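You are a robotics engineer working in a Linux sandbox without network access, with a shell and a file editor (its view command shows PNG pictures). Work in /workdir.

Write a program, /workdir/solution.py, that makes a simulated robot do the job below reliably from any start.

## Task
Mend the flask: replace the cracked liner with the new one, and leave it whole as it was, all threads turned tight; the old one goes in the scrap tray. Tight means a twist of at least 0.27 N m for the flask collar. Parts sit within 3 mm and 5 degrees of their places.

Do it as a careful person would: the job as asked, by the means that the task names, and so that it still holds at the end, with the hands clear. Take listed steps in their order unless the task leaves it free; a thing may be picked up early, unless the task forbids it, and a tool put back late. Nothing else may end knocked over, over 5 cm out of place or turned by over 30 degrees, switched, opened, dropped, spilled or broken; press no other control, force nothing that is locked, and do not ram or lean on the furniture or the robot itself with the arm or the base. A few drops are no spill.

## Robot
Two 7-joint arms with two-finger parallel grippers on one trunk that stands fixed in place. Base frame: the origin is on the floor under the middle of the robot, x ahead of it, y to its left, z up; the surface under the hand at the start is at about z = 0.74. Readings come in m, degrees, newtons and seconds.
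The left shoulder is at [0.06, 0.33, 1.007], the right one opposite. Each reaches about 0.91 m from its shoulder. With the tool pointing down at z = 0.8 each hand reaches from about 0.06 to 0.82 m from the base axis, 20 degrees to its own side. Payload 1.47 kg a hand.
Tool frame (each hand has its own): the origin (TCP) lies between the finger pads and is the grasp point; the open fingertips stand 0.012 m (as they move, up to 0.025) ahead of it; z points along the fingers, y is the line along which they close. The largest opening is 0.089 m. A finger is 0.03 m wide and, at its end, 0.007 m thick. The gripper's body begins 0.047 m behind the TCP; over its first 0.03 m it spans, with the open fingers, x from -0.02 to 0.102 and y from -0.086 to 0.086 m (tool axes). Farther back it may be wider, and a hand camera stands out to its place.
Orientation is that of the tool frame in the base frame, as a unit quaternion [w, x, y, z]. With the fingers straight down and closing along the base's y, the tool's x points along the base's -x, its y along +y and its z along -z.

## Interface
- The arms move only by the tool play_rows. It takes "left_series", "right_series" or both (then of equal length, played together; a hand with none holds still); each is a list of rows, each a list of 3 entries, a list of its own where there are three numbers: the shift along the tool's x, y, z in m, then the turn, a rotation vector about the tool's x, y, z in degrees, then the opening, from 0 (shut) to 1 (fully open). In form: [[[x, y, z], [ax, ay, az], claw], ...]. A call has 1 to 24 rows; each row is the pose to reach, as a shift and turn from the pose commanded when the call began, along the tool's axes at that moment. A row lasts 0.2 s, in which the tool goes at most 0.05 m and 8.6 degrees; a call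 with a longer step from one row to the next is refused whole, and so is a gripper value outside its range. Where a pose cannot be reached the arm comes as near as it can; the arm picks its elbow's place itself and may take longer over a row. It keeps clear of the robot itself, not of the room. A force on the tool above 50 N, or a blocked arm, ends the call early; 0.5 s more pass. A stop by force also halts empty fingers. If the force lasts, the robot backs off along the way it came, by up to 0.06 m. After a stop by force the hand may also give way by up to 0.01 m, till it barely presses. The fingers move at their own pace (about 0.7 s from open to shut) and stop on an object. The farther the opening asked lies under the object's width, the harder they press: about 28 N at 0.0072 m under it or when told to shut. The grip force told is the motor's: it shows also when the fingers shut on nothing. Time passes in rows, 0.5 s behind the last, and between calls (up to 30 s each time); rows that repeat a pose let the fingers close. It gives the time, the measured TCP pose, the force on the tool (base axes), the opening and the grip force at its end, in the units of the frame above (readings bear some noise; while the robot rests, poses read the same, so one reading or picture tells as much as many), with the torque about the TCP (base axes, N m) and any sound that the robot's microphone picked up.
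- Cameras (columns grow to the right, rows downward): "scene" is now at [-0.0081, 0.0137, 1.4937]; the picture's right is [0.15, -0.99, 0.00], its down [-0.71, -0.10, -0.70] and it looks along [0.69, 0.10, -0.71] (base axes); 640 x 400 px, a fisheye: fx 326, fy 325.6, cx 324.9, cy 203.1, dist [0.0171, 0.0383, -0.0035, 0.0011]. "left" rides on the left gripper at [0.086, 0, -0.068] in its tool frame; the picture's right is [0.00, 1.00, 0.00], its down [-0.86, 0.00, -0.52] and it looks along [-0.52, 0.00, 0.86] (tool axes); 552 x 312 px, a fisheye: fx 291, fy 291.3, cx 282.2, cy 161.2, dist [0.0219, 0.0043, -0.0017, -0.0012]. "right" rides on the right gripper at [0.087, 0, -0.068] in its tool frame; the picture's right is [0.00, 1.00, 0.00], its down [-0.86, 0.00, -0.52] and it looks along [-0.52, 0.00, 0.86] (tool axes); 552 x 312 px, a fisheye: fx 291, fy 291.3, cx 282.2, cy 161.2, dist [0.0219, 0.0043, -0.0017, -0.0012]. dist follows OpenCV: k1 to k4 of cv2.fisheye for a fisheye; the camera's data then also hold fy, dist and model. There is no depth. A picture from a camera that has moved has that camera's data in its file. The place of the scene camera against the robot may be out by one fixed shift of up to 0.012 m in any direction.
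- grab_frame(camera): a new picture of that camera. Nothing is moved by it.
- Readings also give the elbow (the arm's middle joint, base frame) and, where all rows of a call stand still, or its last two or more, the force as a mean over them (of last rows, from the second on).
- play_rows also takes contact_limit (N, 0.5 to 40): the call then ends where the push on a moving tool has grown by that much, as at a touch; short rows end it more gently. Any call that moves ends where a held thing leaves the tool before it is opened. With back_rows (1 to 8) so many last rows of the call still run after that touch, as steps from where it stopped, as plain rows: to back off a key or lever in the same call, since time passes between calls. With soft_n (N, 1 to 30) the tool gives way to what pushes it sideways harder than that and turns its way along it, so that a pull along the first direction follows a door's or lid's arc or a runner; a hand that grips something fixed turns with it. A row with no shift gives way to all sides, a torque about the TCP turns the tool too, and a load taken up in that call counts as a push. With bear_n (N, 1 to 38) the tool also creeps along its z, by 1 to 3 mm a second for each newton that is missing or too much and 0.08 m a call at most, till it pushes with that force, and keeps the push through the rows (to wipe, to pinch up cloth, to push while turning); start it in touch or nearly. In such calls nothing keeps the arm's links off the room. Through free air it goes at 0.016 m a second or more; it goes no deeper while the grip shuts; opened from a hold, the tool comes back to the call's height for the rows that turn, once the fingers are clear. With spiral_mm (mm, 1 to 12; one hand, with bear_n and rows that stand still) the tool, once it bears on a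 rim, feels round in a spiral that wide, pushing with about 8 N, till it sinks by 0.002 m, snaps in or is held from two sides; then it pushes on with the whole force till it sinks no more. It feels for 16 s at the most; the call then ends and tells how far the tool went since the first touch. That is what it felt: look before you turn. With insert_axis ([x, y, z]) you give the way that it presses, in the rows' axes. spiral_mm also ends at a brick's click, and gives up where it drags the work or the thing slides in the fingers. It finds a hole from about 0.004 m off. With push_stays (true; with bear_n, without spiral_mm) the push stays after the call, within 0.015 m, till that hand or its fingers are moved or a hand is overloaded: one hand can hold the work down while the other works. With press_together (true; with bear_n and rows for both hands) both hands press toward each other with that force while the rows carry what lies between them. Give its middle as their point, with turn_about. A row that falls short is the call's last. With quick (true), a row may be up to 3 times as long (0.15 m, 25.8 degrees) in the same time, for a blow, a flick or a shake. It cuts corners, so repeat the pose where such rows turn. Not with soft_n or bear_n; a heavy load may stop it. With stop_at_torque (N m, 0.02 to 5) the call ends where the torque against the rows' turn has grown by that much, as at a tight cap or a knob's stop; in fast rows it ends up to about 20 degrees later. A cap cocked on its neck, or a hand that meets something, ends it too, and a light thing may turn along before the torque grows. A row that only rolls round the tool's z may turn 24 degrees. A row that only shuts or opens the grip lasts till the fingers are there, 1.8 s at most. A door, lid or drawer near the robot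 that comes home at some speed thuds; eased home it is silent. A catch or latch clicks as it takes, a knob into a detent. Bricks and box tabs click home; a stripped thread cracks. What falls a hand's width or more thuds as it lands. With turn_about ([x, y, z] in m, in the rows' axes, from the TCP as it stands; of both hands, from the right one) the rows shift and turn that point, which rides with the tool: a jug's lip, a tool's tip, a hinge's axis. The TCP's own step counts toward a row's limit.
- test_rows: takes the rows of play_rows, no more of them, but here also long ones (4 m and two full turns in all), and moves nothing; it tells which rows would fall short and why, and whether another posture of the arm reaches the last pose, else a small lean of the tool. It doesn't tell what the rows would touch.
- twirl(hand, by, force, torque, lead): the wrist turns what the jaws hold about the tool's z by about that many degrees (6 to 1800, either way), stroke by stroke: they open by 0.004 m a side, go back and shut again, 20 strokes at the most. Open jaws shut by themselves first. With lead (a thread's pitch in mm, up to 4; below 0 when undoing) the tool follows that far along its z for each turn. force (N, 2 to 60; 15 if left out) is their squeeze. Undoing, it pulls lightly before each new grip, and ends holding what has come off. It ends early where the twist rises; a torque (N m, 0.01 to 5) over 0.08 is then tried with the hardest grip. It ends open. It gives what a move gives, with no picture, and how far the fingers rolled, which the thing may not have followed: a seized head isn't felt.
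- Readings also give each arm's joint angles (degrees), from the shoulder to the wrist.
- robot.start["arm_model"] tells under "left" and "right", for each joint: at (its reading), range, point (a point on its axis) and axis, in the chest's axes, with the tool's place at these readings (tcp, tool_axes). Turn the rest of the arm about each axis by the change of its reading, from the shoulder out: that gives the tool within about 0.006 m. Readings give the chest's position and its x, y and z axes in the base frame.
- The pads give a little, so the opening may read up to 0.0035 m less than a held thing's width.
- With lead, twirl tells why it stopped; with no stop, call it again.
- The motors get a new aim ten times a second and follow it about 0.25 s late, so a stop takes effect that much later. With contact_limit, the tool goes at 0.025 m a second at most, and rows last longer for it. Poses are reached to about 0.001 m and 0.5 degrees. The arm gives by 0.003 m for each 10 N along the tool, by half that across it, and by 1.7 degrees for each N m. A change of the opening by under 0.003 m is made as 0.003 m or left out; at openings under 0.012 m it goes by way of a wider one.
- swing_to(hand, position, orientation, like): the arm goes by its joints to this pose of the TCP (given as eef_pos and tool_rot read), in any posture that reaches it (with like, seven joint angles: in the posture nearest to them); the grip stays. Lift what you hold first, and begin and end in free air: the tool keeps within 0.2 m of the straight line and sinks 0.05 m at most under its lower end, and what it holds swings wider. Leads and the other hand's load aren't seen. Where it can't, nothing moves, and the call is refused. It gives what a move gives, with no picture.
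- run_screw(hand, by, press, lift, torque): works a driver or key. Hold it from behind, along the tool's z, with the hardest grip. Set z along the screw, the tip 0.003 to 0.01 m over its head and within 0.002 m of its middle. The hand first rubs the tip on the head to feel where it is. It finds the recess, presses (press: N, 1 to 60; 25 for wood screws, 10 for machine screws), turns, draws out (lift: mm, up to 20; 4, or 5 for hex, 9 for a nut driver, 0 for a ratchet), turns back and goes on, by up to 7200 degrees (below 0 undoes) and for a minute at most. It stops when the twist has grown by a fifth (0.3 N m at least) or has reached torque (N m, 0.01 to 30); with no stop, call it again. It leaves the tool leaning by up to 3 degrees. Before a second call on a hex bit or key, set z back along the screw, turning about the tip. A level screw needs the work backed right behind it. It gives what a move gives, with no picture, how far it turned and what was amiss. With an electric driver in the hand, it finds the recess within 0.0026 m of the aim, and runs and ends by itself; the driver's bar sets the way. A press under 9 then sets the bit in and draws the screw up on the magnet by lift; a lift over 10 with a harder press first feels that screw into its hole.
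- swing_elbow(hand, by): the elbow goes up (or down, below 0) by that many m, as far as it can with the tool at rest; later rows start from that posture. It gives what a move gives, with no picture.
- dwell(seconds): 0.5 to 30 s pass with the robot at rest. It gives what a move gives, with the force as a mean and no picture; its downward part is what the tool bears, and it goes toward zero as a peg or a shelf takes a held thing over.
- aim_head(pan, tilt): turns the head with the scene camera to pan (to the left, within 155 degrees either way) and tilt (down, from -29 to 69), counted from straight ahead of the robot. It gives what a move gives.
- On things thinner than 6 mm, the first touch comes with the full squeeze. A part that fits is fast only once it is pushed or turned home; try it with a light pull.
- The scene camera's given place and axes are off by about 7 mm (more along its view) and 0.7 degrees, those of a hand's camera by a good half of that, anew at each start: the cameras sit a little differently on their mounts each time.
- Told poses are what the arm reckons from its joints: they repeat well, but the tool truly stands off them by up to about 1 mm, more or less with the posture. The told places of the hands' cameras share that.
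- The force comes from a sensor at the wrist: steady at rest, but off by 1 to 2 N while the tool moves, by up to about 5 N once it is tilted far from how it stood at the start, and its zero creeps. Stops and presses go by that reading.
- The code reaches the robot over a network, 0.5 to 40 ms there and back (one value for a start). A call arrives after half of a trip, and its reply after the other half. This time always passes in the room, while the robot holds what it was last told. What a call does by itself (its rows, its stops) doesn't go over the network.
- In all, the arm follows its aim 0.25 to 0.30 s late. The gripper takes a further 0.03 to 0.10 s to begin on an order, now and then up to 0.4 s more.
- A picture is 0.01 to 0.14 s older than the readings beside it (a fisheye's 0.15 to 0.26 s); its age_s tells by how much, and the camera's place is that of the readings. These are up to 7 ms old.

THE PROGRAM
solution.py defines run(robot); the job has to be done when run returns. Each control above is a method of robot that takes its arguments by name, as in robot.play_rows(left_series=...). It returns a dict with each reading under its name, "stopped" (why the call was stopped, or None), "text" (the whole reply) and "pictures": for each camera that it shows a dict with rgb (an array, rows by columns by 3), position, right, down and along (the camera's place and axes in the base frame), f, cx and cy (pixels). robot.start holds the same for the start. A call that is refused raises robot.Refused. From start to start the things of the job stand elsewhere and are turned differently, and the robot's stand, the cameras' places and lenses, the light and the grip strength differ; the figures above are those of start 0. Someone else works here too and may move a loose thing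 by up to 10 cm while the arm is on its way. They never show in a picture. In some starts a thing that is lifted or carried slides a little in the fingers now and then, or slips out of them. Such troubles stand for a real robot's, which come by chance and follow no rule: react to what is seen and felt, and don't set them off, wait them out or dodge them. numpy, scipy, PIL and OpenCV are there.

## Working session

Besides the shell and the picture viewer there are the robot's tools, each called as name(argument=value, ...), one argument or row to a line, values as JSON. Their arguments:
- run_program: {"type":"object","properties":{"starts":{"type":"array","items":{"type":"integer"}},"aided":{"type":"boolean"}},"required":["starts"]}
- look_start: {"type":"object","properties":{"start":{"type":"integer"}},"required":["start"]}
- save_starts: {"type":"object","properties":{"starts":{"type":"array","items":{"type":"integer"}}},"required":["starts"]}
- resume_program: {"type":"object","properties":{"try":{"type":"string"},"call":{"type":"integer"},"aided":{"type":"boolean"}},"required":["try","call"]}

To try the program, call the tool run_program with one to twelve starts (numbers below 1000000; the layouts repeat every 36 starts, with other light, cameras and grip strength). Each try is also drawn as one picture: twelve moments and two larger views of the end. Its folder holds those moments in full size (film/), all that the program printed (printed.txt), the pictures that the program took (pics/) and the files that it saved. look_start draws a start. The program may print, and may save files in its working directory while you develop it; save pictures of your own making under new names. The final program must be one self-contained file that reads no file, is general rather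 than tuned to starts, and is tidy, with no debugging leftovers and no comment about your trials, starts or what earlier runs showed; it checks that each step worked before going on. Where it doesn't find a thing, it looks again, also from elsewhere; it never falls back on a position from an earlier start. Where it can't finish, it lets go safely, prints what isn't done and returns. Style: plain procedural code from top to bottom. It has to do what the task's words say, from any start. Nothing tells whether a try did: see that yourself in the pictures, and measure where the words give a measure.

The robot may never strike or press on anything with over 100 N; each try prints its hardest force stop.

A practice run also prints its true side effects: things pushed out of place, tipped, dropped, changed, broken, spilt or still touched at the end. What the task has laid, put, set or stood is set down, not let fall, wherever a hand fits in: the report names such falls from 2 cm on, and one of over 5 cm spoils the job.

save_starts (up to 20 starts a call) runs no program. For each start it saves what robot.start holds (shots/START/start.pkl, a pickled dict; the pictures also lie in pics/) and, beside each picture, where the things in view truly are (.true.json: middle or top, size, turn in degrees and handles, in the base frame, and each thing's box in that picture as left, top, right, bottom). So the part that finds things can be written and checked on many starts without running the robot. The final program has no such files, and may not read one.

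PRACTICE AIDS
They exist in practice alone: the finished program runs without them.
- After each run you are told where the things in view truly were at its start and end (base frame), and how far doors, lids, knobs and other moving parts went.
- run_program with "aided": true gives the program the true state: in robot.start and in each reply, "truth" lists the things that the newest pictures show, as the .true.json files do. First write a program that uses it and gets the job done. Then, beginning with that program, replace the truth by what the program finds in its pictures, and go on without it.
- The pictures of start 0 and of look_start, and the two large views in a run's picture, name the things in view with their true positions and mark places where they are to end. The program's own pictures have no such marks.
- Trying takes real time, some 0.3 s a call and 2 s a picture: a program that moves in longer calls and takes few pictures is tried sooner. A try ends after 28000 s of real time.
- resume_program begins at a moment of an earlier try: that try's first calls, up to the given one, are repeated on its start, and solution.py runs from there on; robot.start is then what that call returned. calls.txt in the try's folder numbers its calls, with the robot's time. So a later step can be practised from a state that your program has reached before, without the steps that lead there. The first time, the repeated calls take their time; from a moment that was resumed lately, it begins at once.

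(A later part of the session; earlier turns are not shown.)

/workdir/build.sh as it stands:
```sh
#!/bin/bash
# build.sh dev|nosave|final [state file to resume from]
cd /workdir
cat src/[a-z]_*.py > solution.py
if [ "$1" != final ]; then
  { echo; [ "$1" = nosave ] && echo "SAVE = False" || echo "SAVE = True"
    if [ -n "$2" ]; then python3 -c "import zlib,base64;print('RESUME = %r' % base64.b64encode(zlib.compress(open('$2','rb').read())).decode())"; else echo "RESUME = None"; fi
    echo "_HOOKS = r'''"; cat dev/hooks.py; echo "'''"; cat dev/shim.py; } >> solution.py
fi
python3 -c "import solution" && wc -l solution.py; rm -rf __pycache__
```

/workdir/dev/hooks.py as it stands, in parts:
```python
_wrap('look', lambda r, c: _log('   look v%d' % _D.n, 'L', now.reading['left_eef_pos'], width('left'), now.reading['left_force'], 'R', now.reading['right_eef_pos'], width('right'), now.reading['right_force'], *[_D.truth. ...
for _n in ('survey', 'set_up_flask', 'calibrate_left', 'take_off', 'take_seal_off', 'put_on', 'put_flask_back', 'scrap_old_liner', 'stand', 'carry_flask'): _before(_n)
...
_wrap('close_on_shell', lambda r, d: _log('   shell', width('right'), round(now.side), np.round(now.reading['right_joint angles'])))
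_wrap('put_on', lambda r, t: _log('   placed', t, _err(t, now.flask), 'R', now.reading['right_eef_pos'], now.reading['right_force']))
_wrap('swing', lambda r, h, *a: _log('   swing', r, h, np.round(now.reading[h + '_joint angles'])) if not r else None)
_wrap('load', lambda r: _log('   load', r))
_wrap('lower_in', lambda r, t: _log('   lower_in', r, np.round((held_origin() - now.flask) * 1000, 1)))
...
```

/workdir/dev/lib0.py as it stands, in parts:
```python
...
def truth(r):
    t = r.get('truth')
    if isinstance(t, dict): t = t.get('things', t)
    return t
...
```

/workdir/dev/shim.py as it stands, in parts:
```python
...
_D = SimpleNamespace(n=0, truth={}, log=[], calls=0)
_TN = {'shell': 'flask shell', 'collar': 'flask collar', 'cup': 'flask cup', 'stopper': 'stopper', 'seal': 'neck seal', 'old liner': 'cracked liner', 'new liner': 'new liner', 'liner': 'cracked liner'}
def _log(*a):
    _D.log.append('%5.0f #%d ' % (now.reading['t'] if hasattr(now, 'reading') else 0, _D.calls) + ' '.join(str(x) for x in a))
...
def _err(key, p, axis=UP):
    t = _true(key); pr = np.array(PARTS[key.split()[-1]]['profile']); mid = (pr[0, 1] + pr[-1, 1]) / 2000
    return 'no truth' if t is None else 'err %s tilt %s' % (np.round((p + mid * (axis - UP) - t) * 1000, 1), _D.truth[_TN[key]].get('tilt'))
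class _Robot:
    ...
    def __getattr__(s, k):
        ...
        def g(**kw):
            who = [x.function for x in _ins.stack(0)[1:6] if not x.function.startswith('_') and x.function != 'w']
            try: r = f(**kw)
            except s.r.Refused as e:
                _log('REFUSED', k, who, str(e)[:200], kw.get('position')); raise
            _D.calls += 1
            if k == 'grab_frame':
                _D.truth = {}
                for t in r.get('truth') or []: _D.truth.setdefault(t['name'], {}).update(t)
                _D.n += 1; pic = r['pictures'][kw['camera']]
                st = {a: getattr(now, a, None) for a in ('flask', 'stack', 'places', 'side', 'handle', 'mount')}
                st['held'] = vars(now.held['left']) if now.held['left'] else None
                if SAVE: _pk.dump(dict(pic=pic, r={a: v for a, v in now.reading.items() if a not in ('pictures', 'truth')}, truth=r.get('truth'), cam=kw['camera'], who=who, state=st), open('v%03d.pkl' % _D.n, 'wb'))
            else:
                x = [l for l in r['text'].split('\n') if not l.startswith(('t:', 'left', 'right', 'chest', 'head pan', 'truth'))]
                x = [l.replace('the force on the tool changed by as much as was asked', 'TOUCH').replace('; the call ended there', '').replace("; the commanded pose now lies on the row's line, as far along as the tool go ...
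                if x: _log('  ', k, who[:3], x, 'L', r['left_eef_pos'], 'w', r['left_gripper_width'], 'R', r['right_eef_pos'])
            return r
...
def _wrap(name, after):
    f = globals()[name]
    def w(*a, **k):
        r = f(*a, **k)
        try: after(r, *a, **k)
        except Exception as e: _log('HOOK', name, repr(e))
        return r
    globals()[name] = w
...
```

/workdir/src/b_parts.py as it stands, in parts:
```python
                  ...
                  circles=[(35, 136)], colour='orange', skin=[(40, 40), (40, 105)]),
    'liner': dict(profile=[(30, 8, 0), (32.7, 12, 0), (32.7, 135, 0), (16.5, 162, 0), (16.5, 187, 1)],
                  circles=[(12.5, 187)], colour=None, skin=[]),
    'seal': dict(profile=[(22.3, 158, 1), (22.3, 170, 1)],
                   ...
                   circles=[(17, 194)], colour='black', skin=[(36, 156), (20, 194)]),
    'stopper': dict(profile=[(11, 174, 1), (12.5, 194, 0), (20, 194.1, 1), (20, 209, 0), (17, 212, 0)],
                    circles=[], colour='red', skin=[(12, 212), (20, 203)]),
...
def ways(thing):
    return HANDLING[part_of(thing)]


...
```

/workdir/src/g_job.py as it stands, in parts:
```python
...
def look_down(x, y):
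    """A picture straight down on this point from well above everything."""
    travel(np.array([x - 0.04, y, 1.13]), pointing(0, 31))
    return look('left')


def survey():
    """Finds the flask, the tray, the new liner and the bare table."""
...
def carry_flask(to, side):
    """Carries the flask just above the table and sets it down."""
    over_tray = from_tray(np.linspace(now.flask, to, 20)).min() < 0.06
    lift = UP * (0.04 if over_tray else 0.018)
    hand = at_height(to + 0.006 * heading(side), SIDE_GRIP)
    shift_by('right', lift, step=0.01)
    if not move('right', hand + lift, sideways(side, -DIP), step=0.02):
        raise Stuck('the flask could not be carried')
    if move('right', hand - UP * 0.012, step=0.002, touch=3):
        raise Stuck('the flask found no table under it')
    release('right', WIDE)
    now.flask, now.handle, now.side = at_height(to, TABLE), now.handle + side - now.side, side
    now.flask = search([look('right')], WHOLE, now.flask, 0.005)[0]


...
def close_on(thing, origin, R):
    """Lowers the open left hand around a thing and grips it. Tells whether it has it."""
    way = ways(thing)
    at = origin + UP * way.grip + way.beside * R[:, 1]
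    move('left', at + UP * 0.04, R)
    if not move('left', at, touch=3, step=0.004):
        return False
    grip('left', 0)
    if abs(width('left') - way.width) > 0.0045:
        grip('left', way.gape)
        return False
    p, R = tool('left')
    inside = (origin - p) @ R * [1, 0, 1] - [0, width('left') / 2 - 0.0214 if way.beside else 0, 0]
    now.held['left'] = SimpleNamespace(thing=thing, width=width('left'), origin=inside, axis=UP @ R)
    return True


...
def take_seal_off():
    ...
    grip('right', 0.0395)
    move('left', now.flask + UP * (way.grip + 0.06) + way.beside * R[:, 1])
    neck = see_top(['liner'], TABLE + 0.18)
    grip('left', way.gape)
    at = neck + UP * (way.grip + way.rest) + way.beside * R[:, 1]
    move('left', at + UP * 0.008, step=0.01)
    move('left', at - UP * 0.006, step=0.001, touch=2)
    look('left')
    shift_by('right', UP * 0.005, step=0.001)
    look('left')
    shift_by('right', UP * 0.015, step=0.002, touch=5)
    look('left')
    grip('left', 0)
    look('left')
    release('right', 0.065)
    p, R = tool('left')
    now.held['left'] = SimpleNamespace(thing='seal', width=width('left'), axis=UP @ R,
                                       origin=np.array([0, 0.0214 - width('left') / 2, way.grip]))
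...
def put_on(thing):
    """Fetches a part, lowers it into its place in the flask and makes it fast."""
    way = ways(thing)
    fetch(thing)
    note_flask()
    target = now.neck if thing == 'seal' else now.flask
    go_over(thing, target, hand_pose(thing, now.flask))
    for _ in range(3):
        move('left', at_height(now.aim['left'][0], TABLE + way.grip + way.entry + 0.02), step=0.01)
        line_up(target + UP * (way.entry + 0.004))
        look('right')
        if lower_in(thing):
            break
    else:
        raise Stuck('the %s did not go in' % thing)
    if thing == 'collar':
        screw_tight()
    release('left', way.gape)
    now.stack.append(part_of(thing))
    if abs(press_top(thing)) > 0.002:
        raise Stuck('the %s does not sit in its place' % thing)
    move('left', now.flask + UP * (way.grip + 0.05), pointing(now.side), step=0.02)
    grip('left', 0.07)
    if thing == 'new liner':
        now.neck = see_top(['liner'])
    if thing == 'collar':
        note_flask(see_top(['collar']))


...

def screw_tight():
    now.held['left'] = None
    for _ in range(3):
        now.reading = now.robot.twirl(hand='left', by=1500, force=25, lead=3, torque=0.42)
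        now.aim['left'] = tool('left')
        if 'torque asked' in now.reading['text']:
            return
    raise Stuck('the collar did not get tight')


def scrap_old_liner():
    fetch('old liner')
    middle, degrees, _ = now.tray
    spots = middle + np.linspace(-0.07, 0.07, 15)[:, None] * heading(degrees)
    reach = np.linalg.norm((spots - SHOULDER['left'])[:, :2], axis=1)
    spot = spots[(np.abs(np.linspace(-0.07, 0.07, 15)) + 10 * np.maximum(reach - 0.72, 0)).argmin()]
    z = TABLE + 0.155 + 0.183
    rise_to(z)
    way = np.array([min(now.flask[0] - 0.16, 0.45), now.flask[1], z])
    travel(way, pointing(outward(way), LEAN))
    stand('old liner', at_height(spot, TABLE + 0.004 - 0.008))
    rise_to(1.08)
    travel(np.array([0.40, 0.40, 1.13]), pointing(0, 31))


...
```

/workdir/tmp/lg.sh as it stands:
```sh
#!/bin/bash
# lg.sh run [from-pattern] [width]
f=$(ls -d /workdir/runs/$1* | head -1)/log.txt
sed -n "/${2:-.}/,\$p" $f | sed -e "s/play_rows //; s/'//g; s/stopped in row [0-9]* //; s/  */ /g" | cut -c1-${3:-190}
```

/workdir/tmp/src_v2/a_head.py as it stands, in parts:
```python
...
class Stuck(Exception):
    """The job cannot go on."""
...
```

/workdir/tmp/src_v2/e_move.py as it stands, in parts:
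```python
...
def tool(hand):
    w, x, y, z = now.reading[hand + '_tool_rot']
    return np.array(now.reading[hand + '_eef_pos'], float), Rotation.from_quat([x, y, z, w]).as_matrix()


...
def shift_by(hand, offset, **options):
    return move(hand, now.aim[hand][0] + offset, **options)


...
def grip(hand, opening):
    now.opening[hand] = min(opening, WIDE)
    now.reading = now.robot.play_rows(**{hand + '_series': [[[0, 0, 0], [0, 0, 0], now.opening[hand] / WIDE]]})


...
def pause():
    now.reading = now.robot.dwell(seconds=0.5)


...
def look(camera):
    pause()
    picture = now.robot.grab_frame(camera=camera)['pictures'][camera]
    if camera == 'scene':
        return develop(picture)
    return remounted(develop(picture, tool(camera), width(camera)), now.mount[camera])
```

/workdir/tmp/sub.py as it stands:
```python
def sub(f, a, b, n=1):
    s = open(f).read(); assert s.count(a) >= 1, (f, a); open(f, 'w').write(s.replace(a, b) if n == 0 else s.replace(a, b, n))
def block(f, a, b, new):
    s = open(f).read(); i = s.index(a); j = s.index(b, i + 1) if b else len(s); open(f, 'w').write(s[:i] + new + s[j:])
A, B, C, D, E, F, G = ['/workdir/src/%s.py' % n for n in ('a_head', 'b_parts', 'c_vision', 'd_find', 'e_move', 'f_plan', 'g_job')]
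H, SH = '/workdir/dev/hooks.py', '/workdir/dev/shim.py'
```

View /workdir/tmp/m.png

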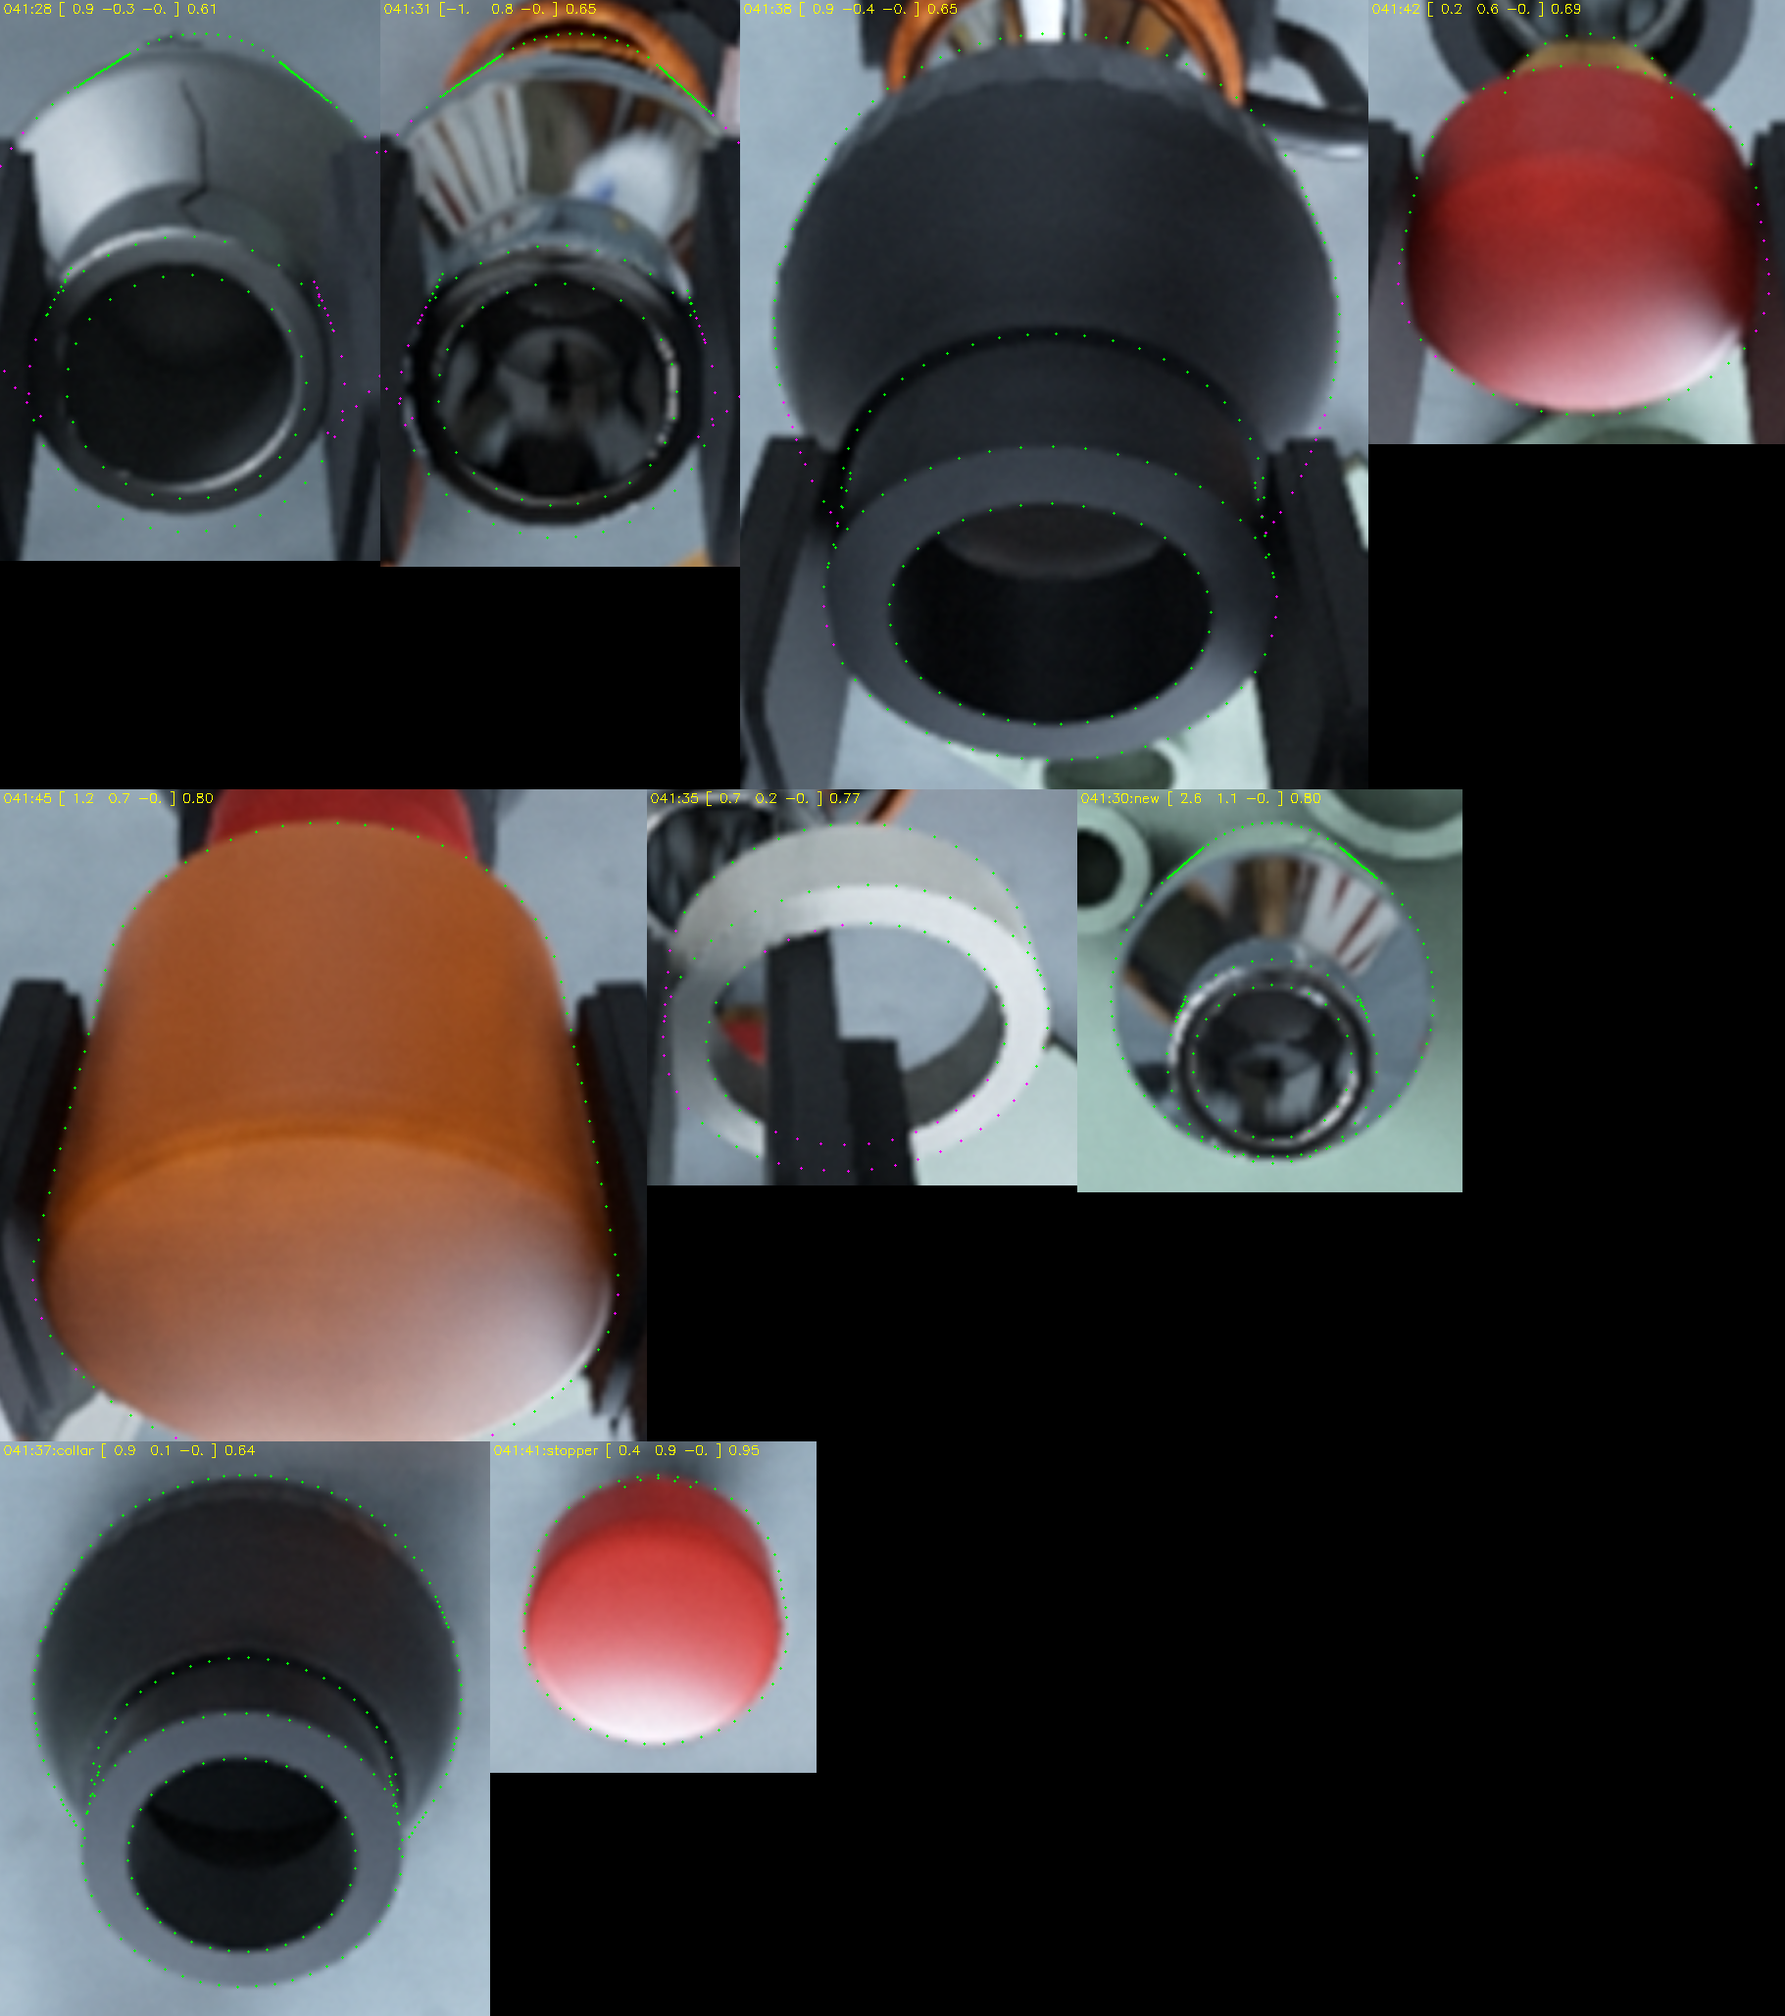

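```bash
cd /workdir; python3 - <<'EOF'
exec(open('/workdir/tmp/sub.py').read())
sub(B, "[(30, 8, 0), (32.7, 12, 0), (32.7, 135, 0), (16.5, 162, 0), (16.5, 187, 1)]", "[(26, 8, 0), (32.5, 20, 0), (32.5, 135, 0), (16.2, 162, 0), (16.2, 186, 1)]")
sub(B, "circles=[(12.5, 187)]", "circles=[(12.5, 186)]")
sub(B, "(20, 194.1, 1), (20, 209, 0), (17, 212, 0)", "(19.4, 194.1, 1), (19.4, 209, 0), (17, 212, 0)")
sub(B, "(11, 174, 1)", "(10, 174, 1)")
block(G, "def screw_tight", "def scrap_old", '''def screw_tight():
    now.held['left'] = None
    for _ in range(4):
        now.reading = now.robot.twirl(hand='left', by=1500, force=25, lead=3, torque=0.42)
        now.aim['left'] = tool('left')
        if 'torque asked' in now.reading['text'] and twist_held() > 0.33:
            return
    raise Stuck('the collar did not get tight')


def twist_held():
    """Tries the collar with a slow turn in the hardest grip. Gives the twist (N m) that it stands."""
    grip('left', 0)
    pause()
    slack = now.reading['left_wrist_torque'][2]
    now.reading = now.robot.play_rows(left_series=[[[0, 0, 0], [0, 0, 0.4 * k], 0] for k in range(1, 25)],
                                      stop_at_torque=0.36)
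    twist = now.reading['left_wrist_torque'][2] - slack
    grip('left', ways('collar').gape)
    now.aim['left'] = tool('left')
    return twist


''')
sub(G, "    look('left')\n    shift_by('right', UP * 0.005, step=0.001)\n    look('left')\n", "    shift_by('right', UP * 0.005, step=0.001)\n")
sub(G, "    look('left')\n    grip('left', 0)\n    look('left')\n", "    grip('left', 0)\n    look('left')\n")
sub(G, "        look('right')\n        if lower_in", "        if lower_in")
s = open(H).read().replace("if _ins.stack(0)[3].function == 'take_seal_off' else None", "if _ins.stack(0)[2].function == 'take_seal_off' else None")
s = s.replace("_wrap('load'", "_wrap('twist_held', lambda r: _log('   twist', r))\n_wrap('load'")
s = s.replace("_wrap('put_on', lambda r, t: _log('   placed', t, _err(t, now.flask), 'R', now.reading['right_eef_pos'], now.reading['right_force']))", "_wrap('put_on', lambda r, t: (look('left'), _log('   placed', t, _err(t, now.flask), _D.truth.get(_TN[t], {}).get('foot_top_z'))))")
open(H, 'w').write(s)
sub(SH, "                if x: _log(", "                if x and x[0].endswith('TOUCH') and len(x) == 1: _log('   touch', who[1:3], r['left_eef_pos' if 'left' in x[0] else 'right_eef_pos'])\n                elif x: _log(")
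EOF
./build.sh dev
```

```text
1239 solution.py
```

run_program(
  starts=[0,1,3,4,5,6,7,8,9,10,11,12],
  aided=true,
)

```text
start 0: the program ran to its end; ended at 613 s after 277 calls; force stops 0; side effects: wj shell is still touched; picture: runs/042_start0/film.png
truly, at the start (base frame, m): flask shell middle [0.606, 0.082, 0.808], turned -101.0 degrees; new liner middle [0.713, 0.392, 0.838], turned 49.0 degrees; flask cup middle [0.602, 0.06, 0.939], turned -101.0 degrees; flask collar middle [0.602, 0.06, 0.898], turned -101.0 degrees; scrap tray top [0.67, -0.165, 0.744], turned -97.0 degrees; soap bar middle [0.44, -0.31, 0.751], turned -97.0 degrees
truly, at the end (base frame, m): flask shell middle [0.433, 0.097, 0.808], turned -88.0 degrees; new liner middle [0.433, 0.074, 0.837], turned 0.0 degrees; stopper middle [0.405, 0.345, 0.759], turned -53.0 degrees; flask cup middle [0.372, 0.257, 0.763], turned 142.0 degrees; flask collar middle [0.433, 0.075, 0.898], turned -38.0 degrees; cracked liner middle [0.587, 0.52, 0.829], turned -33.0 degrees; scrap tray top [0.67, -0.165, 0.744], turned -97.0 degrees; flask board middle [0.626, 0.314, 0.754], turned -75.0 degrees; scrap tray middle [0.67, -0.165, 0.755], turned -97.0 degrees; soap bar middle [0.44, -0.31, 0.751], turned -97.0 degrees
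Not done: Stuck('the collar did not get tight')

start 1: the program ran to its end; ended at 363 s after 172 calls; force stops 0; side effects: wj shell is still touched; wj seal is still touched; picture: runs/042_start1/film.png
truly, at the start (base frame, m): flask shell middle [0.653, 0.039, 0.808], turned -85.0 degrees; new liner middle [0.677, 0.31, 0.838], turned 166.0 degrees; flask cup middle [0.655, 0.017, 0.939], turned -85.0 degrees; flask collar middle [0.655, 0.017, 0.898], turned -85.0 degrees; scrap tray top [0.698, -0.137, 0.744], turned -80.0 degrees; soap bar middle [0.49, -0.31, 0.751], turned -97.0 degrees
truly, at the end (base frame, m): flask shell middle [0.429, 0.1, 0.808], turned -68.0 degrees; new liner middle [0.677, 0.31, 0.838], turned 166.0 degrees; neck seal middle [0.426, 0.037, 0.911], turned -58.0 degrees; stopper middle [0.348, 0.247, 0.759], turned 168.0 degrees; flask collar middle [0.492, 0.263, 0.776], turned -22.0 degrees; cracked liner middle [0.437, 0.08, 0.837], turned -68.0 degrees; scrap tray top [0.698, -0.137, 0.744], turned -80.0 degrees; scrap tray middle [0.698, -0.137, 0.755], turned -80.0 degrees; flask board middle [0.71, 0.37, 0.754], turned -80.0 degrees
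Not done: Stuck('the old liner could not be gripped')

start 3: the program ran to its end; ended at 379 s after 182 calls; force stops 0; side effects: wj shell is still touched; wj liner cracked is still touched; picture: runs/042_start3/film.png
truly, at the start (base frame, m): flask shell middle [0.6, 0.036, 0.808], turned -151.0 degrees; new liner middle [0.687, 0.377, 0.838], turned -154.0 degrees; flask cup middle [0.581, 0.026, 0.939], turned -151.0 degrees; flask collar middle [0.581, 0.026, 0.898], turned -151.0 degrees; scrap tray top [0.577, -0.194, 0.744], turned -97.0 degrees; soap bar middle [0.39, -0.31, 0.751], turned -97.0 degrees
truly, at the end (base frame, m): flask shell middle [0.455, 0.09, 0.808], turned -140.0 degrees; new liner middle [0.687, 0.377, 0.838], turned -154.0 degrees; neck seal middle [0.371, 0.431, 0.746], turned -25.0 degrees; stopper middle [0.625, 0.134, 0.759], turned -29.0 degrees; flask cup middle [0.308, 0.216, 0.763], turned 88.0 degrees; flask collar middle [0.356, 0.319, 0.776], turned -87.0 degrees; cracked liner middle [0.523, 0.511, 0.829], turned -85.0 degrees; scrap tray top [0.577, -0.194, 0.744], turned -97.0 degrees; flask board middle [0.571, 0.344, 0.754], turned -88.0 degrees; scrap tray middle [0.577, -0.194, 0.755], turned -97.0 degrees; soap bar middle [0.39, -0.31, 0.751], turned -97.0 degrees; mate flask leaflet middle [0.87, 0.033, 0.873], turned -97.0 degrees
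Not done: Stuck('the old liner found nothing to stand on')

start 4: the program ran to its end; ended at 450 s after 226 calls; force stops 0; side effects: wj shell is still touched; picture: runs/042_start4/film.png
truly, at the start (base frame, m): flask shell middle [0.629, 0.249, 0.808], turned -126.0 degrees; new liner middle [0.816, 0.528, 0.838], turned -114.0 degrees; flask cup middle [0.616, 0.232, 0.939], turned -126.0 degrees; flask collar middle [0.616, 0.232, 0.898], turned -126.0 degrees; scrap tray top [0.587, 0.036, 0.744], turned -75.0 degrees; soap bar middle [0.49, -0.16, 0.751], turned -97.0 degrees; scrap tray middle [0.587, 0.036, 0.755], turned -75.0 degrees
truly, at the end (base frame, m): flask shell middle [0.398, 0.139, 0.808], turned -117.0 degrees; new liner middle [0.388, 0.12, 0.837], turned -167.0 degrees; neck seal middle [0.704, 0.264, 0.778], turned -30.0 degrees; stopper middle [0.388, 0.313, 0.759], turned 136.0 degrees; flask cup middle [0.491, 0.28, 0.763], turned 52.0 degrees; flask collar middle [0.46, 0.393, 0.776], turned -76.0 degrees; cracked liner middle [0.393, 0.551, 0.829], turned -51.0 degrees; scrap tray top [0.587, 0.036, 0.744], turned -75.0 degrees; scrap tray middle [0.587, 0.036, 0.755], turned -75.0 degrees; soap bar middle [0.49, -0.16, 0.751], turned -97.0 degrees; flask board middle [0.703, 0.518, 0.754], turned -105.0 degrees; mate flask leaflet middle [0.975, 0.287, 0.873], turned -90.0 degrees
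Not done: Lost('seal')

start 5: the program ran to its end; ended at 357 s after 171 calls; force stops 0; side effects: wj shell is still touched; wj seal is still touched; picture: runs/042_start5/film.png
truly, at the start (base frame, m): flask shell middle [0.649, 0.169, 0.808], turned -70.0 degrees; new liner middle [0.757, 0.448, 0.838], turned -160.0 degrees; flask cup middle [0.656, 0.149, 0.939], turned -70.0 degrees; flask collar middle [0.656, 0.149, 0.898], turned -70.0 degrees; scrap tray top [0.698, -0.091, 0.744], turned -73.0 degrees; soap bar middle [0.49, -0.21, 0.751], turned -97.0 degrees
truly, at the end (base frame, m): flask shell middle [0.427, 0.098, 0.808], turned -62.0 degrees; new liner middle [0.757, 0.448, 0.838], turned -160.0 degrees; neck seal middle [0.425, 0.039, 0.911], turned -51.0 degrees; stopper middle [0.39, 0.263, 0.759], turned 178.0 degrees; flask cup middle [0.526, 0.248, 0.763], turned 0.0 degrees; flask collar middle [0.428, 0.369, 0.776], turned 11.0 degrees; cracked liner middle [0.437, 0.078, 0.837], turned -64.0 degrees; scrap tray top [0.698, -0.091, 0.744], turned -73.0 degrees; soap bar middle [0.49, -0.21, 0.751], turned -97.0 degrees; scrap tray middle [0.698, -0.091, 0.755], turned -73.0 degrees; flask board middle [0.66, 0.446, 0.754], turned -110.0 degrees
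Not done: Stuck('the old liner could not be gripped')

start 6: the program ran to its end; ended at 337 s after 154 calls; force stops 0; side effects: wj shell is still touched; picture: runs/042_start6/film.png
truly, at the start (base frame, m): flask shell middle [0.534, 0.023, 0.808], turned -32.0 degrees; new liner middle [0.669, 0.311, 0.838], turned -155.0 degrees; flask cup middle [0.553, 0.011, 0.939], turned -32.0 degrees; flask collar middle [0.553, 0.011, 0.898], turned -32.0 degrees; scrap tray top [0.568, -0.153, 0.744], turned -77.0 degrees; soap bar middle [0.39, -0.36, 0.751], turned -97.0 degrees; scrap tray middle [0.568, -0.153, 0.755], turned -77.0 degrees
truly, at the end (base frame, m): flask shell middle [0.401, 0.092, 0.808], turned -40.0 degrees; new liner middle [0.669, 0.311, 0.838], turned -155.0 degrees; neck seal middle [0.482, 0.193, 0.771], turned 3.0 degrees; stopper middle [0.612, 0.105, 0.759], turned -32.0 degrees; flask cup middle [0.332, 0.249, 0.763], turned 174.0 degrees; flask collar middle [0.372, 0.384, 0.776], turned 63.0 degrees; cracked liner middle [0.418, 0.078, 0.837], turned -40.0 degrees; scrap tray top [0.568, -0.153, 0.744], turned -77.0 degrees; flask board middle [0.57, 0.255, 0.754], turned -79.0 degrees; scrap tray middle [0.568, -0.153, 0.755], turned -77.0 degrees; soap bar middle [0.39, -0.36, 0.751], turned -97.0 degrees
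Not done: Lost('seal')

start 7: the program ran to its end; ended at 618 s after 276 calls; force stops 0; side effects: wj shell is still touched; picture: runs/042_start7/film.png
truly, at the start (base frame, m): flask shell middle [0.519, 0.125, 0.808], turned -128.0 degrees; new liner middle [0.658, 0.298, 0.838], turned -89.0 degrees; flask cup middle [0.506, 0.108, 0.939], turned -128.0 degrees; flask collar middle [0.506, 0.108, 0.898], turned -128.0 degrees; scrap tray top [0.534, -0.109, 0.744], turned -66.0 degrees
truly, at the end (base frame, m): flask shell middle [0.424, 0.07, 0.808], turned -131.0 degrees; new liner middle [0.409, 0.052, 0.837], turned -128.0 degrees; stopper middle [0.388, 0.338, 0.759], turned -81.0 degrees; flask cup middle [0.372, 0.24, 0.763], turned -148.0 degrees; flask collar middle [0.41, 0.053, 0.898], turned -77.0 degrees; cracked liner middle [0.666, 0.049, 0.829], turned -111.0 degrees; scrap tray top [0.534, -0.109, 0.744], turned -66.0 degrees; scrap tray middle [0.534, -0.109, 0.755], turned -66.0 degrees; flask board middle [0.587, 0.337, 0.754], turned -89.0 degrees; soap bar middle [0.39, -0.31, 0.751], turned -97.0 degrees
Not done: Stuck('the collar did not get tight')

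start 8: the program ran to its end; ended at 613 s after 275 calls; force stops 0; side effects: wj shell is still touched; picture: runs/042_start8/film.png
truly, at the start (base frame, m): flask shell middle [0.638, 0.159, 0.808], turned -120.0 degrees; new liner middle [0.558, 0.418, 0.838], turned -58.0 degrees; flask cup middle [0.627, 0.14, 0.939], turned -120.0 degrees; flask collar middle [0.627, 0.14, 0.898], turned -120.0 degrees; scrap tray top [0.568, -0.064, 0.744], turned -117.0 degrees; scrap tray middle [0.568, -0.064, 0.755], turned -117.0 degrees; soap bar middle [0.44, -0.26, 0.751], turned -97.0 degrees
truly, at the end (base frame, m): flask shell middle [0.416, 0.123, 0.808], turned -108.0 degrees; new liner middle [0.409, 0.101, 0.837], turned -111.0 degrees; stopper middle [0.357, 0.376, 0.759], turned -70.0 degrees; flask cup middle [0.34, 0.28, 0.763], turned 121.0 degrees; flask collar middle [0.409, 0.102, 0.898], turned -86.0 degrees; cracked liner middle [0.43, 0.603, 0.829], turned -37.0 degrees; scrap tray top [0.568, -0.064, 0.744], turned -117.0 degrees; scrap tray middle [0.568, -0.064, 0.755], turned -117.0 degrees; flask board middle [0.559, 0.41, 0.754], turned -105.0 degrees; soap bar middle [0.44, -0.26, 0.751], turned -97.0 degrees
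Not done: Stuck('the collar did not get tight')

start 9: the program ran to its end; ended at 646 s after 277 calls; force stops 0; side effects: wj shell is still touched; picture: runs/042_start9/film.png
truly, at the start (base frame, m): flask shell middle [0.539, 0.068, 0.808], turned -93.0 degrees; new liner middle [0.5, 0.297, 0.838], turned 6.0 degrees; flask cup middle [0.538, 0.047, 0.939], turned -93.0 degrees; flask collar middle [0.538, 0.047, 0.898], turned -93.0 degrees; scrap tray top [0.501, -0.096, 0.744], turned -82.0 degrees
truly, at the end (base frame, m): flask shell middle [0.423, 0.133, 0.808], turned -80.0 degrees; new liner middle [0.428, 0.112, 0.837], turned -26.0 degrees; stopper middle [0.612, 0.16, 0.759], turned -68.0 degrees; flask cup middle [0.324, 0.272, 0.763], turned 167.0 degrees; flask collar middle [0.427, 0.112, 0.898], turned -32.0 degrees; cracked liner middle [0.684, 0.463, 0.829], turned -36.0 degrees; scrap tray top [0.501, -0.096, 0.744], turned -82.0 degrees; scrap tray middle [0.501, -0.096, 0.755], turned -82.0 degrees; flask board middle [0.518, 0.365, 0.754], turned -65.0 degrees; soap bar middle [0.39, -0.31, 0.751], turned -97.0 degrees
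Not done: Stuck('the collar did not get tight')

start 10: the program ran to its end; ended at 120 s after 73 calls; force stops 0; side effects: wj shell is still touched; picture: runs/042_start10/film.png
truly, at the start (base frame, m): flask shell middle [0.627, 0.155, 0.808], turned -126.0 degrees; new liner middle [0.499, 0.483, 0.838], turned 28.0 degrees; flask cup middle [0.614, 0.137, 0.939], turned -126.0 degrees; flask collar middle [0.614, 0.137, 0.898], turned -126.0 degrees; scrap tray top [0.535, -0.019, 0.744], turned -99.0 degrees
truly, at the end (base frame, m): flask shell middle [0.435, 0.178, 0.808], turned -114.0 degrees; new liner middle [0.499, 0.483, 0.838], turned 28.0 degrees; stopper middle [0.427, 0.158, 0.933], turned -114.0 degrees; flask cup middle [0.411, 0.273, 0.768], turned 77.0 degrees; flask collar middle [0.427, 0.158, 0.898], turned -114.0 degrees; scrap tray top [0.535, -0.019, 0.744], turned -99.0 degrees; scrap tray middle [0.535, -0.019, 0.755], turned -99.0 degrees; flask board middle [0.495, 0.504, 0.754], turned -75.0 degrees; mate flask leaflet middle [0.873, 0.21, 0.873], turned -89.0 degrees; soap bar middle [0.39, -0.16, 0.751], turned -97.0 degrees
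Not done: Lost('cup')

start 11: the program ran to its end; ended at 363 s after 171 calls; force stops 0; side effects: wj shell is still touched; wj seal is still touched; picture: runs/042_start11/film.png
truly, at the start (base frame, m): flask shell middle [0.617, 0.12, 0.808], turned -77.0 degrees; new liner middle [0.497, 0.366, 0.838], turned -13.0 degrees; flask cup middle [0.622, 0.099, 0.939], turned -77.0 degrees; flask collar middle [0.622, 0.099, 0.898], turned -77.0 degrees; scrap tray top [0.55, -0.109, 0.744], turned -106.0 degrees; soap bar middle [0.39, -0.26, 0.751], turned -97.0 degrees; scrap tray middle [0.55, -0.109, 0.755], turned -106.0 degrees
truly, at the end (base frame, m): flask shell middle [0.427, 0.098, 0.808], turned -66.0 degrees; new liner middle [0.497, 0.366, 0.838], turned -13.0 degrees; neck seal middle [0.42, 0.036, 0.912], turned -55.0 degrees; flask cup middle [0.332, 0.24, 0.763], turned -178.0 degrees; flask collar middle [0.298, 0.457, 0.776], turned 59.0 degrees; cracked liner middle [0.436, 0.079, 0.837], turned -64.0 degrees; scrap tray top [0.55, -0.109, 0.744], turned -106.0 degrees; scrap tray middle [0.55, -0.109, 0.755], turned -106.0 degrees; flask board middle [0.519, 0.383, 0.754], turned -86.0 degrees; soap bar middle [0.39, -0.26, 0.751], turned -97.0 degrees
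Not done: Stuck('the old liner could not be gripped')

start 12: the program ran to its end; ended at 631 s after 277 calls; force stops 0; side effects: wj shell is still touched; picture: runs/042_start12/film.png
truly, at the start (base frame, m): flask shell middle [0.692, 0.185, 0.808], turned -94.0 degrees; new liner middle [0.597, 0.414, 0.838], turned -137.0 degrees; flask cup middle [0.691, 0.163, 0.939], turned -94.0 degrees; flask collar middle [0.691, 0.163, 0.898], turned -94.0 degrees; scrap tray top [0.656, -0.063, 0.744], turned -117.0 degrees
truly, at the end (base frame, m): flask shell middle [0.434, 0.101, 0.809], turned -84.0 degrees; new liner middle [0.438, 0.08, 0.838], turned 176.0 degrees; stopper middle [0.35, 0.248, 0.759], turned 152.0 degrees; flask cup middle [0.524, 0.248, 0.763], turned 68.0 degrees; flask collar middle [0.438, 0.08, 0.899], turned -78.0 degrees; cracked liner middle [0.426, 0.519, 0.829], turned -22.0 degrees; scrap tray top [0.656, -0.063, 0.744], turned -117.0 degrees; scrap tray middle [0.656, -0.063, 0.755], turned -117.0 degrees; soap bar middle [0.44, -0.21, 0.751], turned -97.0 degrees; flask board middle [0.623, 0.449, 0.754], turned -104.0 degrees; brass frog middle [0.58, -0.33, 0.776], turned -93.0 degrees
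Not done: Stuck('the collar did not get tight')
```

```bash
cd /workdir; for s in 0 7 12; do echo "--- $s"; tmp/lg.sh 042_start$s/ "put_on collar" 150 | grep -E "twist|twirl|lower_in"; done; for s in 1 5 6 4; do echo "--- $s"; tmp/lg.sh 042_start$s/ "take_seal_off" 200 | sed '/== take_off old/q' | head -9; done; echo --- 4b; tmp/lg.sh 042_start4/ "put_on seal"; echo --- 10;  tmp/lg.sh 042_start10/ "take_off cup" 300; echo --- 3;  tmp/lg.sh 042_start3/ "take_off old"
```

```text
--- 0
--- 7
--- 12
--- 1
--- 5
--- 6
--- 4
--- 4b
--- 10
--- 3sed: can't read /workdir/runs/042_start0/calls.txt/log.txt: Not a directory
sed: can't read /workdir/runs/042_start7/calls.txt/log.txt: Not a directory
sed: can't read /workdir/runs/042_start12/calls.txt/log.txt: Not a directory
sed: can't read /workdir/runs/042_start1/calls.txt/log.txt: Not a directory
sed: can't read /workdir/runs/042_start5/calls.txt/log.txt: Not a directory
sed: can't read /workdir/runs/042_start6/calls.txt/log.txt: Not a directory
sed: can't read /workdir/runs/042_start4/calls.txt/log.txt: Not a directory
sed: can't read /workdir/runs/042_start4/calls.txt/log.txt: Not a directory
sed: can't read /workdir/runs/042_start10/calls.txt/log.txt: Not a directory
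sed: can't read /workdir/runs/042_start3/calls.txt/log.txt: Not a directory
```

```bash
cd /workdir; grep -h "   held" runs/042_*/log.txt | awk '{ $1="";$2="";print}' | sed 's/  */ /g' > tmp/held.txt; for s in 0 1 3 4 5 6 7 8 9 11 12; do echo "--- $s"; grep "   held" runs/042_start$s/log.txt | grep SLID | sed 's/.*held//; s/  */ /g'; done | cut -c1-130
```

```text
--- 0
 v22 collar kept 0.48 [ 0.7 1.9 -0. -0. ] slid 0.67 [-0.5 1.8 -2.4 0.5] SLID err [ 1.3 0.6 -1.6] tilt 1
 v28 old liner kept 0.57 [ 1. -0.8 -0. -0. ] slid 0.67 [ 0.9 -0.4 -0.1 0.4] SLID err [ 0.6 0.2 -0.3] tilt 0
 v29 old liner kept 0.48 [ 0.1 -1.1 -0. -0. ] slid 0.62 [ -3.9 -1. -6.2 -10.6] SLID err [-16.9 -6.2 -5.2] tilt 0
 v31 new liner kept 0.57 [0.6 0.3 0. 0. ] slid 0.66 [ 2.4 -0.5 -3.1 0.4] SLID err [ 0.4 -1.2 -3.4] tilt 1
--- 1
 v23 collar kept 0.54 [ 0.2 -0.3 -0. -0. ] slid 0.66 [-0.7 -0.4 -1.9 0.4] SLID err [ 0. -0.5 -1.3] tilt 1
--- 3
 v19 stopper kept 0.22 [ 2.6 0.1 -0. 0. ] slid 0.75 [ 3.7 1.1 -8.3 -15.1] SLID err [-0.5 -0.3 -0.6] tilt 0
 v22 collar kept 0.58 [ 0.4 -0.1 -0. -0. ] slid 0.73 [ 0.8 -0.2 -1.2 -0.8] SLID err [ 0.2 0.2 -1. ] tilt 1
 v29 old liner kept 0.49 [ 0.2 1.2 -0. 0. ] slid 0.59 [ 4.4 0.7 9.3 -8.2] SLID err [-4.9 -1.6 9.7] tilt 1
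--- 4
 v19 stopper kept 0.17 [-0.7 -0.9 -0. 0. ] slid 0.79 [-0.3 -1.1 -5.6 0. ] SLID err [ 0.5 -0.8 -0.8] tilt 0
 v22 collar kept 0.43 [-0.7 -1.2 -0. -0. ] slid 0.72 [-0.6 -1.3 -5.3 -1.3] SLID err [ 0.2 -0.3 -1.5] tilt 1
 v31 new liner kept 0.64 [ 0.8 0.3 -0. -0. ] slid 0.75 [ 1.4 0.9 -2.1 -0.2] SLID err [ 1.8 -1.5 -2.4] tilt 1
--- 5
 v22 collar kept 0.61 [-0.2 0.3 -0. -0. ] slid 0.70 [-0.8 0.2 -1.6 0.1] SLID err [ 0. -0.4 -1.2] tilt 1
--- 6
 v22 collar kept 0.56 [ 0.2 -0.1 -0. -0. ] slid 0.70 [-0.1 0.1 -1.9 -0.5] SLID err [ 0.4 -0.7 -1. ] tilt 1
--- 7
--- 8
 v22 collar kept 0.41 [ 0.9 0.1 -0. -0. ] slid 0.70 [ 1.4 0.2 -2.5 -1.1] SLID err [ 0.1 -0.1 -1. ] tilt 0
 v28 old liner kept 0.60 [-0.1 -0.6 -0. -0. ] slid 0.73 [ 0.6 -0.3 -0.2 -1.4] SLID err [ 0. -1. 0.2] tilt 0
 v38 collar kept 0.49 [ 1.8 -0.6 -0. -0. ] slid 0.58 [ 0.5 -0.5 -1.4 -0.3] SLID err [-0.6 -0.1 -1.5] tilt 0
--- 9
 v17 cup kept 0.67 [-0.2 -0.8 -0. -0. ] slid 0.94 [-1.2 1.7 -1.5 1. ] SLID err [ 0.6 -0.1 -1. ] tilt 0
 v22 collar kept 0.43 [ 0.5 0.5 -0. 0. ] slid 0.67 [ 0.1 0.4 -2.3 -0.2] SLID err [-0.9 0.6 -0.9] tilt 0
--- 11
 v19 stopper kept 0.61 [ 0.4 -0.3 -0. 0. ] slid 0.75 [ -0.6 -0. -2.6 -12.3] SLID err [-0.2 2. -2.3] tilt 0
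 v20 stopper kept 0.72 [ 1.3 -0.1 -0. 0. ] slid 0.80 [-0.7 0.3 -2. 0.7] SLID err [ 0.2 1.3 -4.7] tilt 12
 v22 collar kept 0.48 [-0.8 1.3 -0. -0. ] slid 0.67 [-1.6 1.3 -2.5 0.1] SLID err [ 1.3 -0.3 -2.6] tilt 0
 v27 seal kept 0.75 [-0.4 0.2 -0. -0. ] slid 0.87 [-2. -0.3 -2.4 1. ] SLID err [-0.2 -1.1 -0.8] tilt 0
--- 12
 v22 collar kept 0.49 [-0.2 -0.1 -0. -0. ] slid 0.71 [-0.4 -0.3 -1.8 -0.3] SLID err [ 0.7 -0.2 -1.1] tilt 1
```

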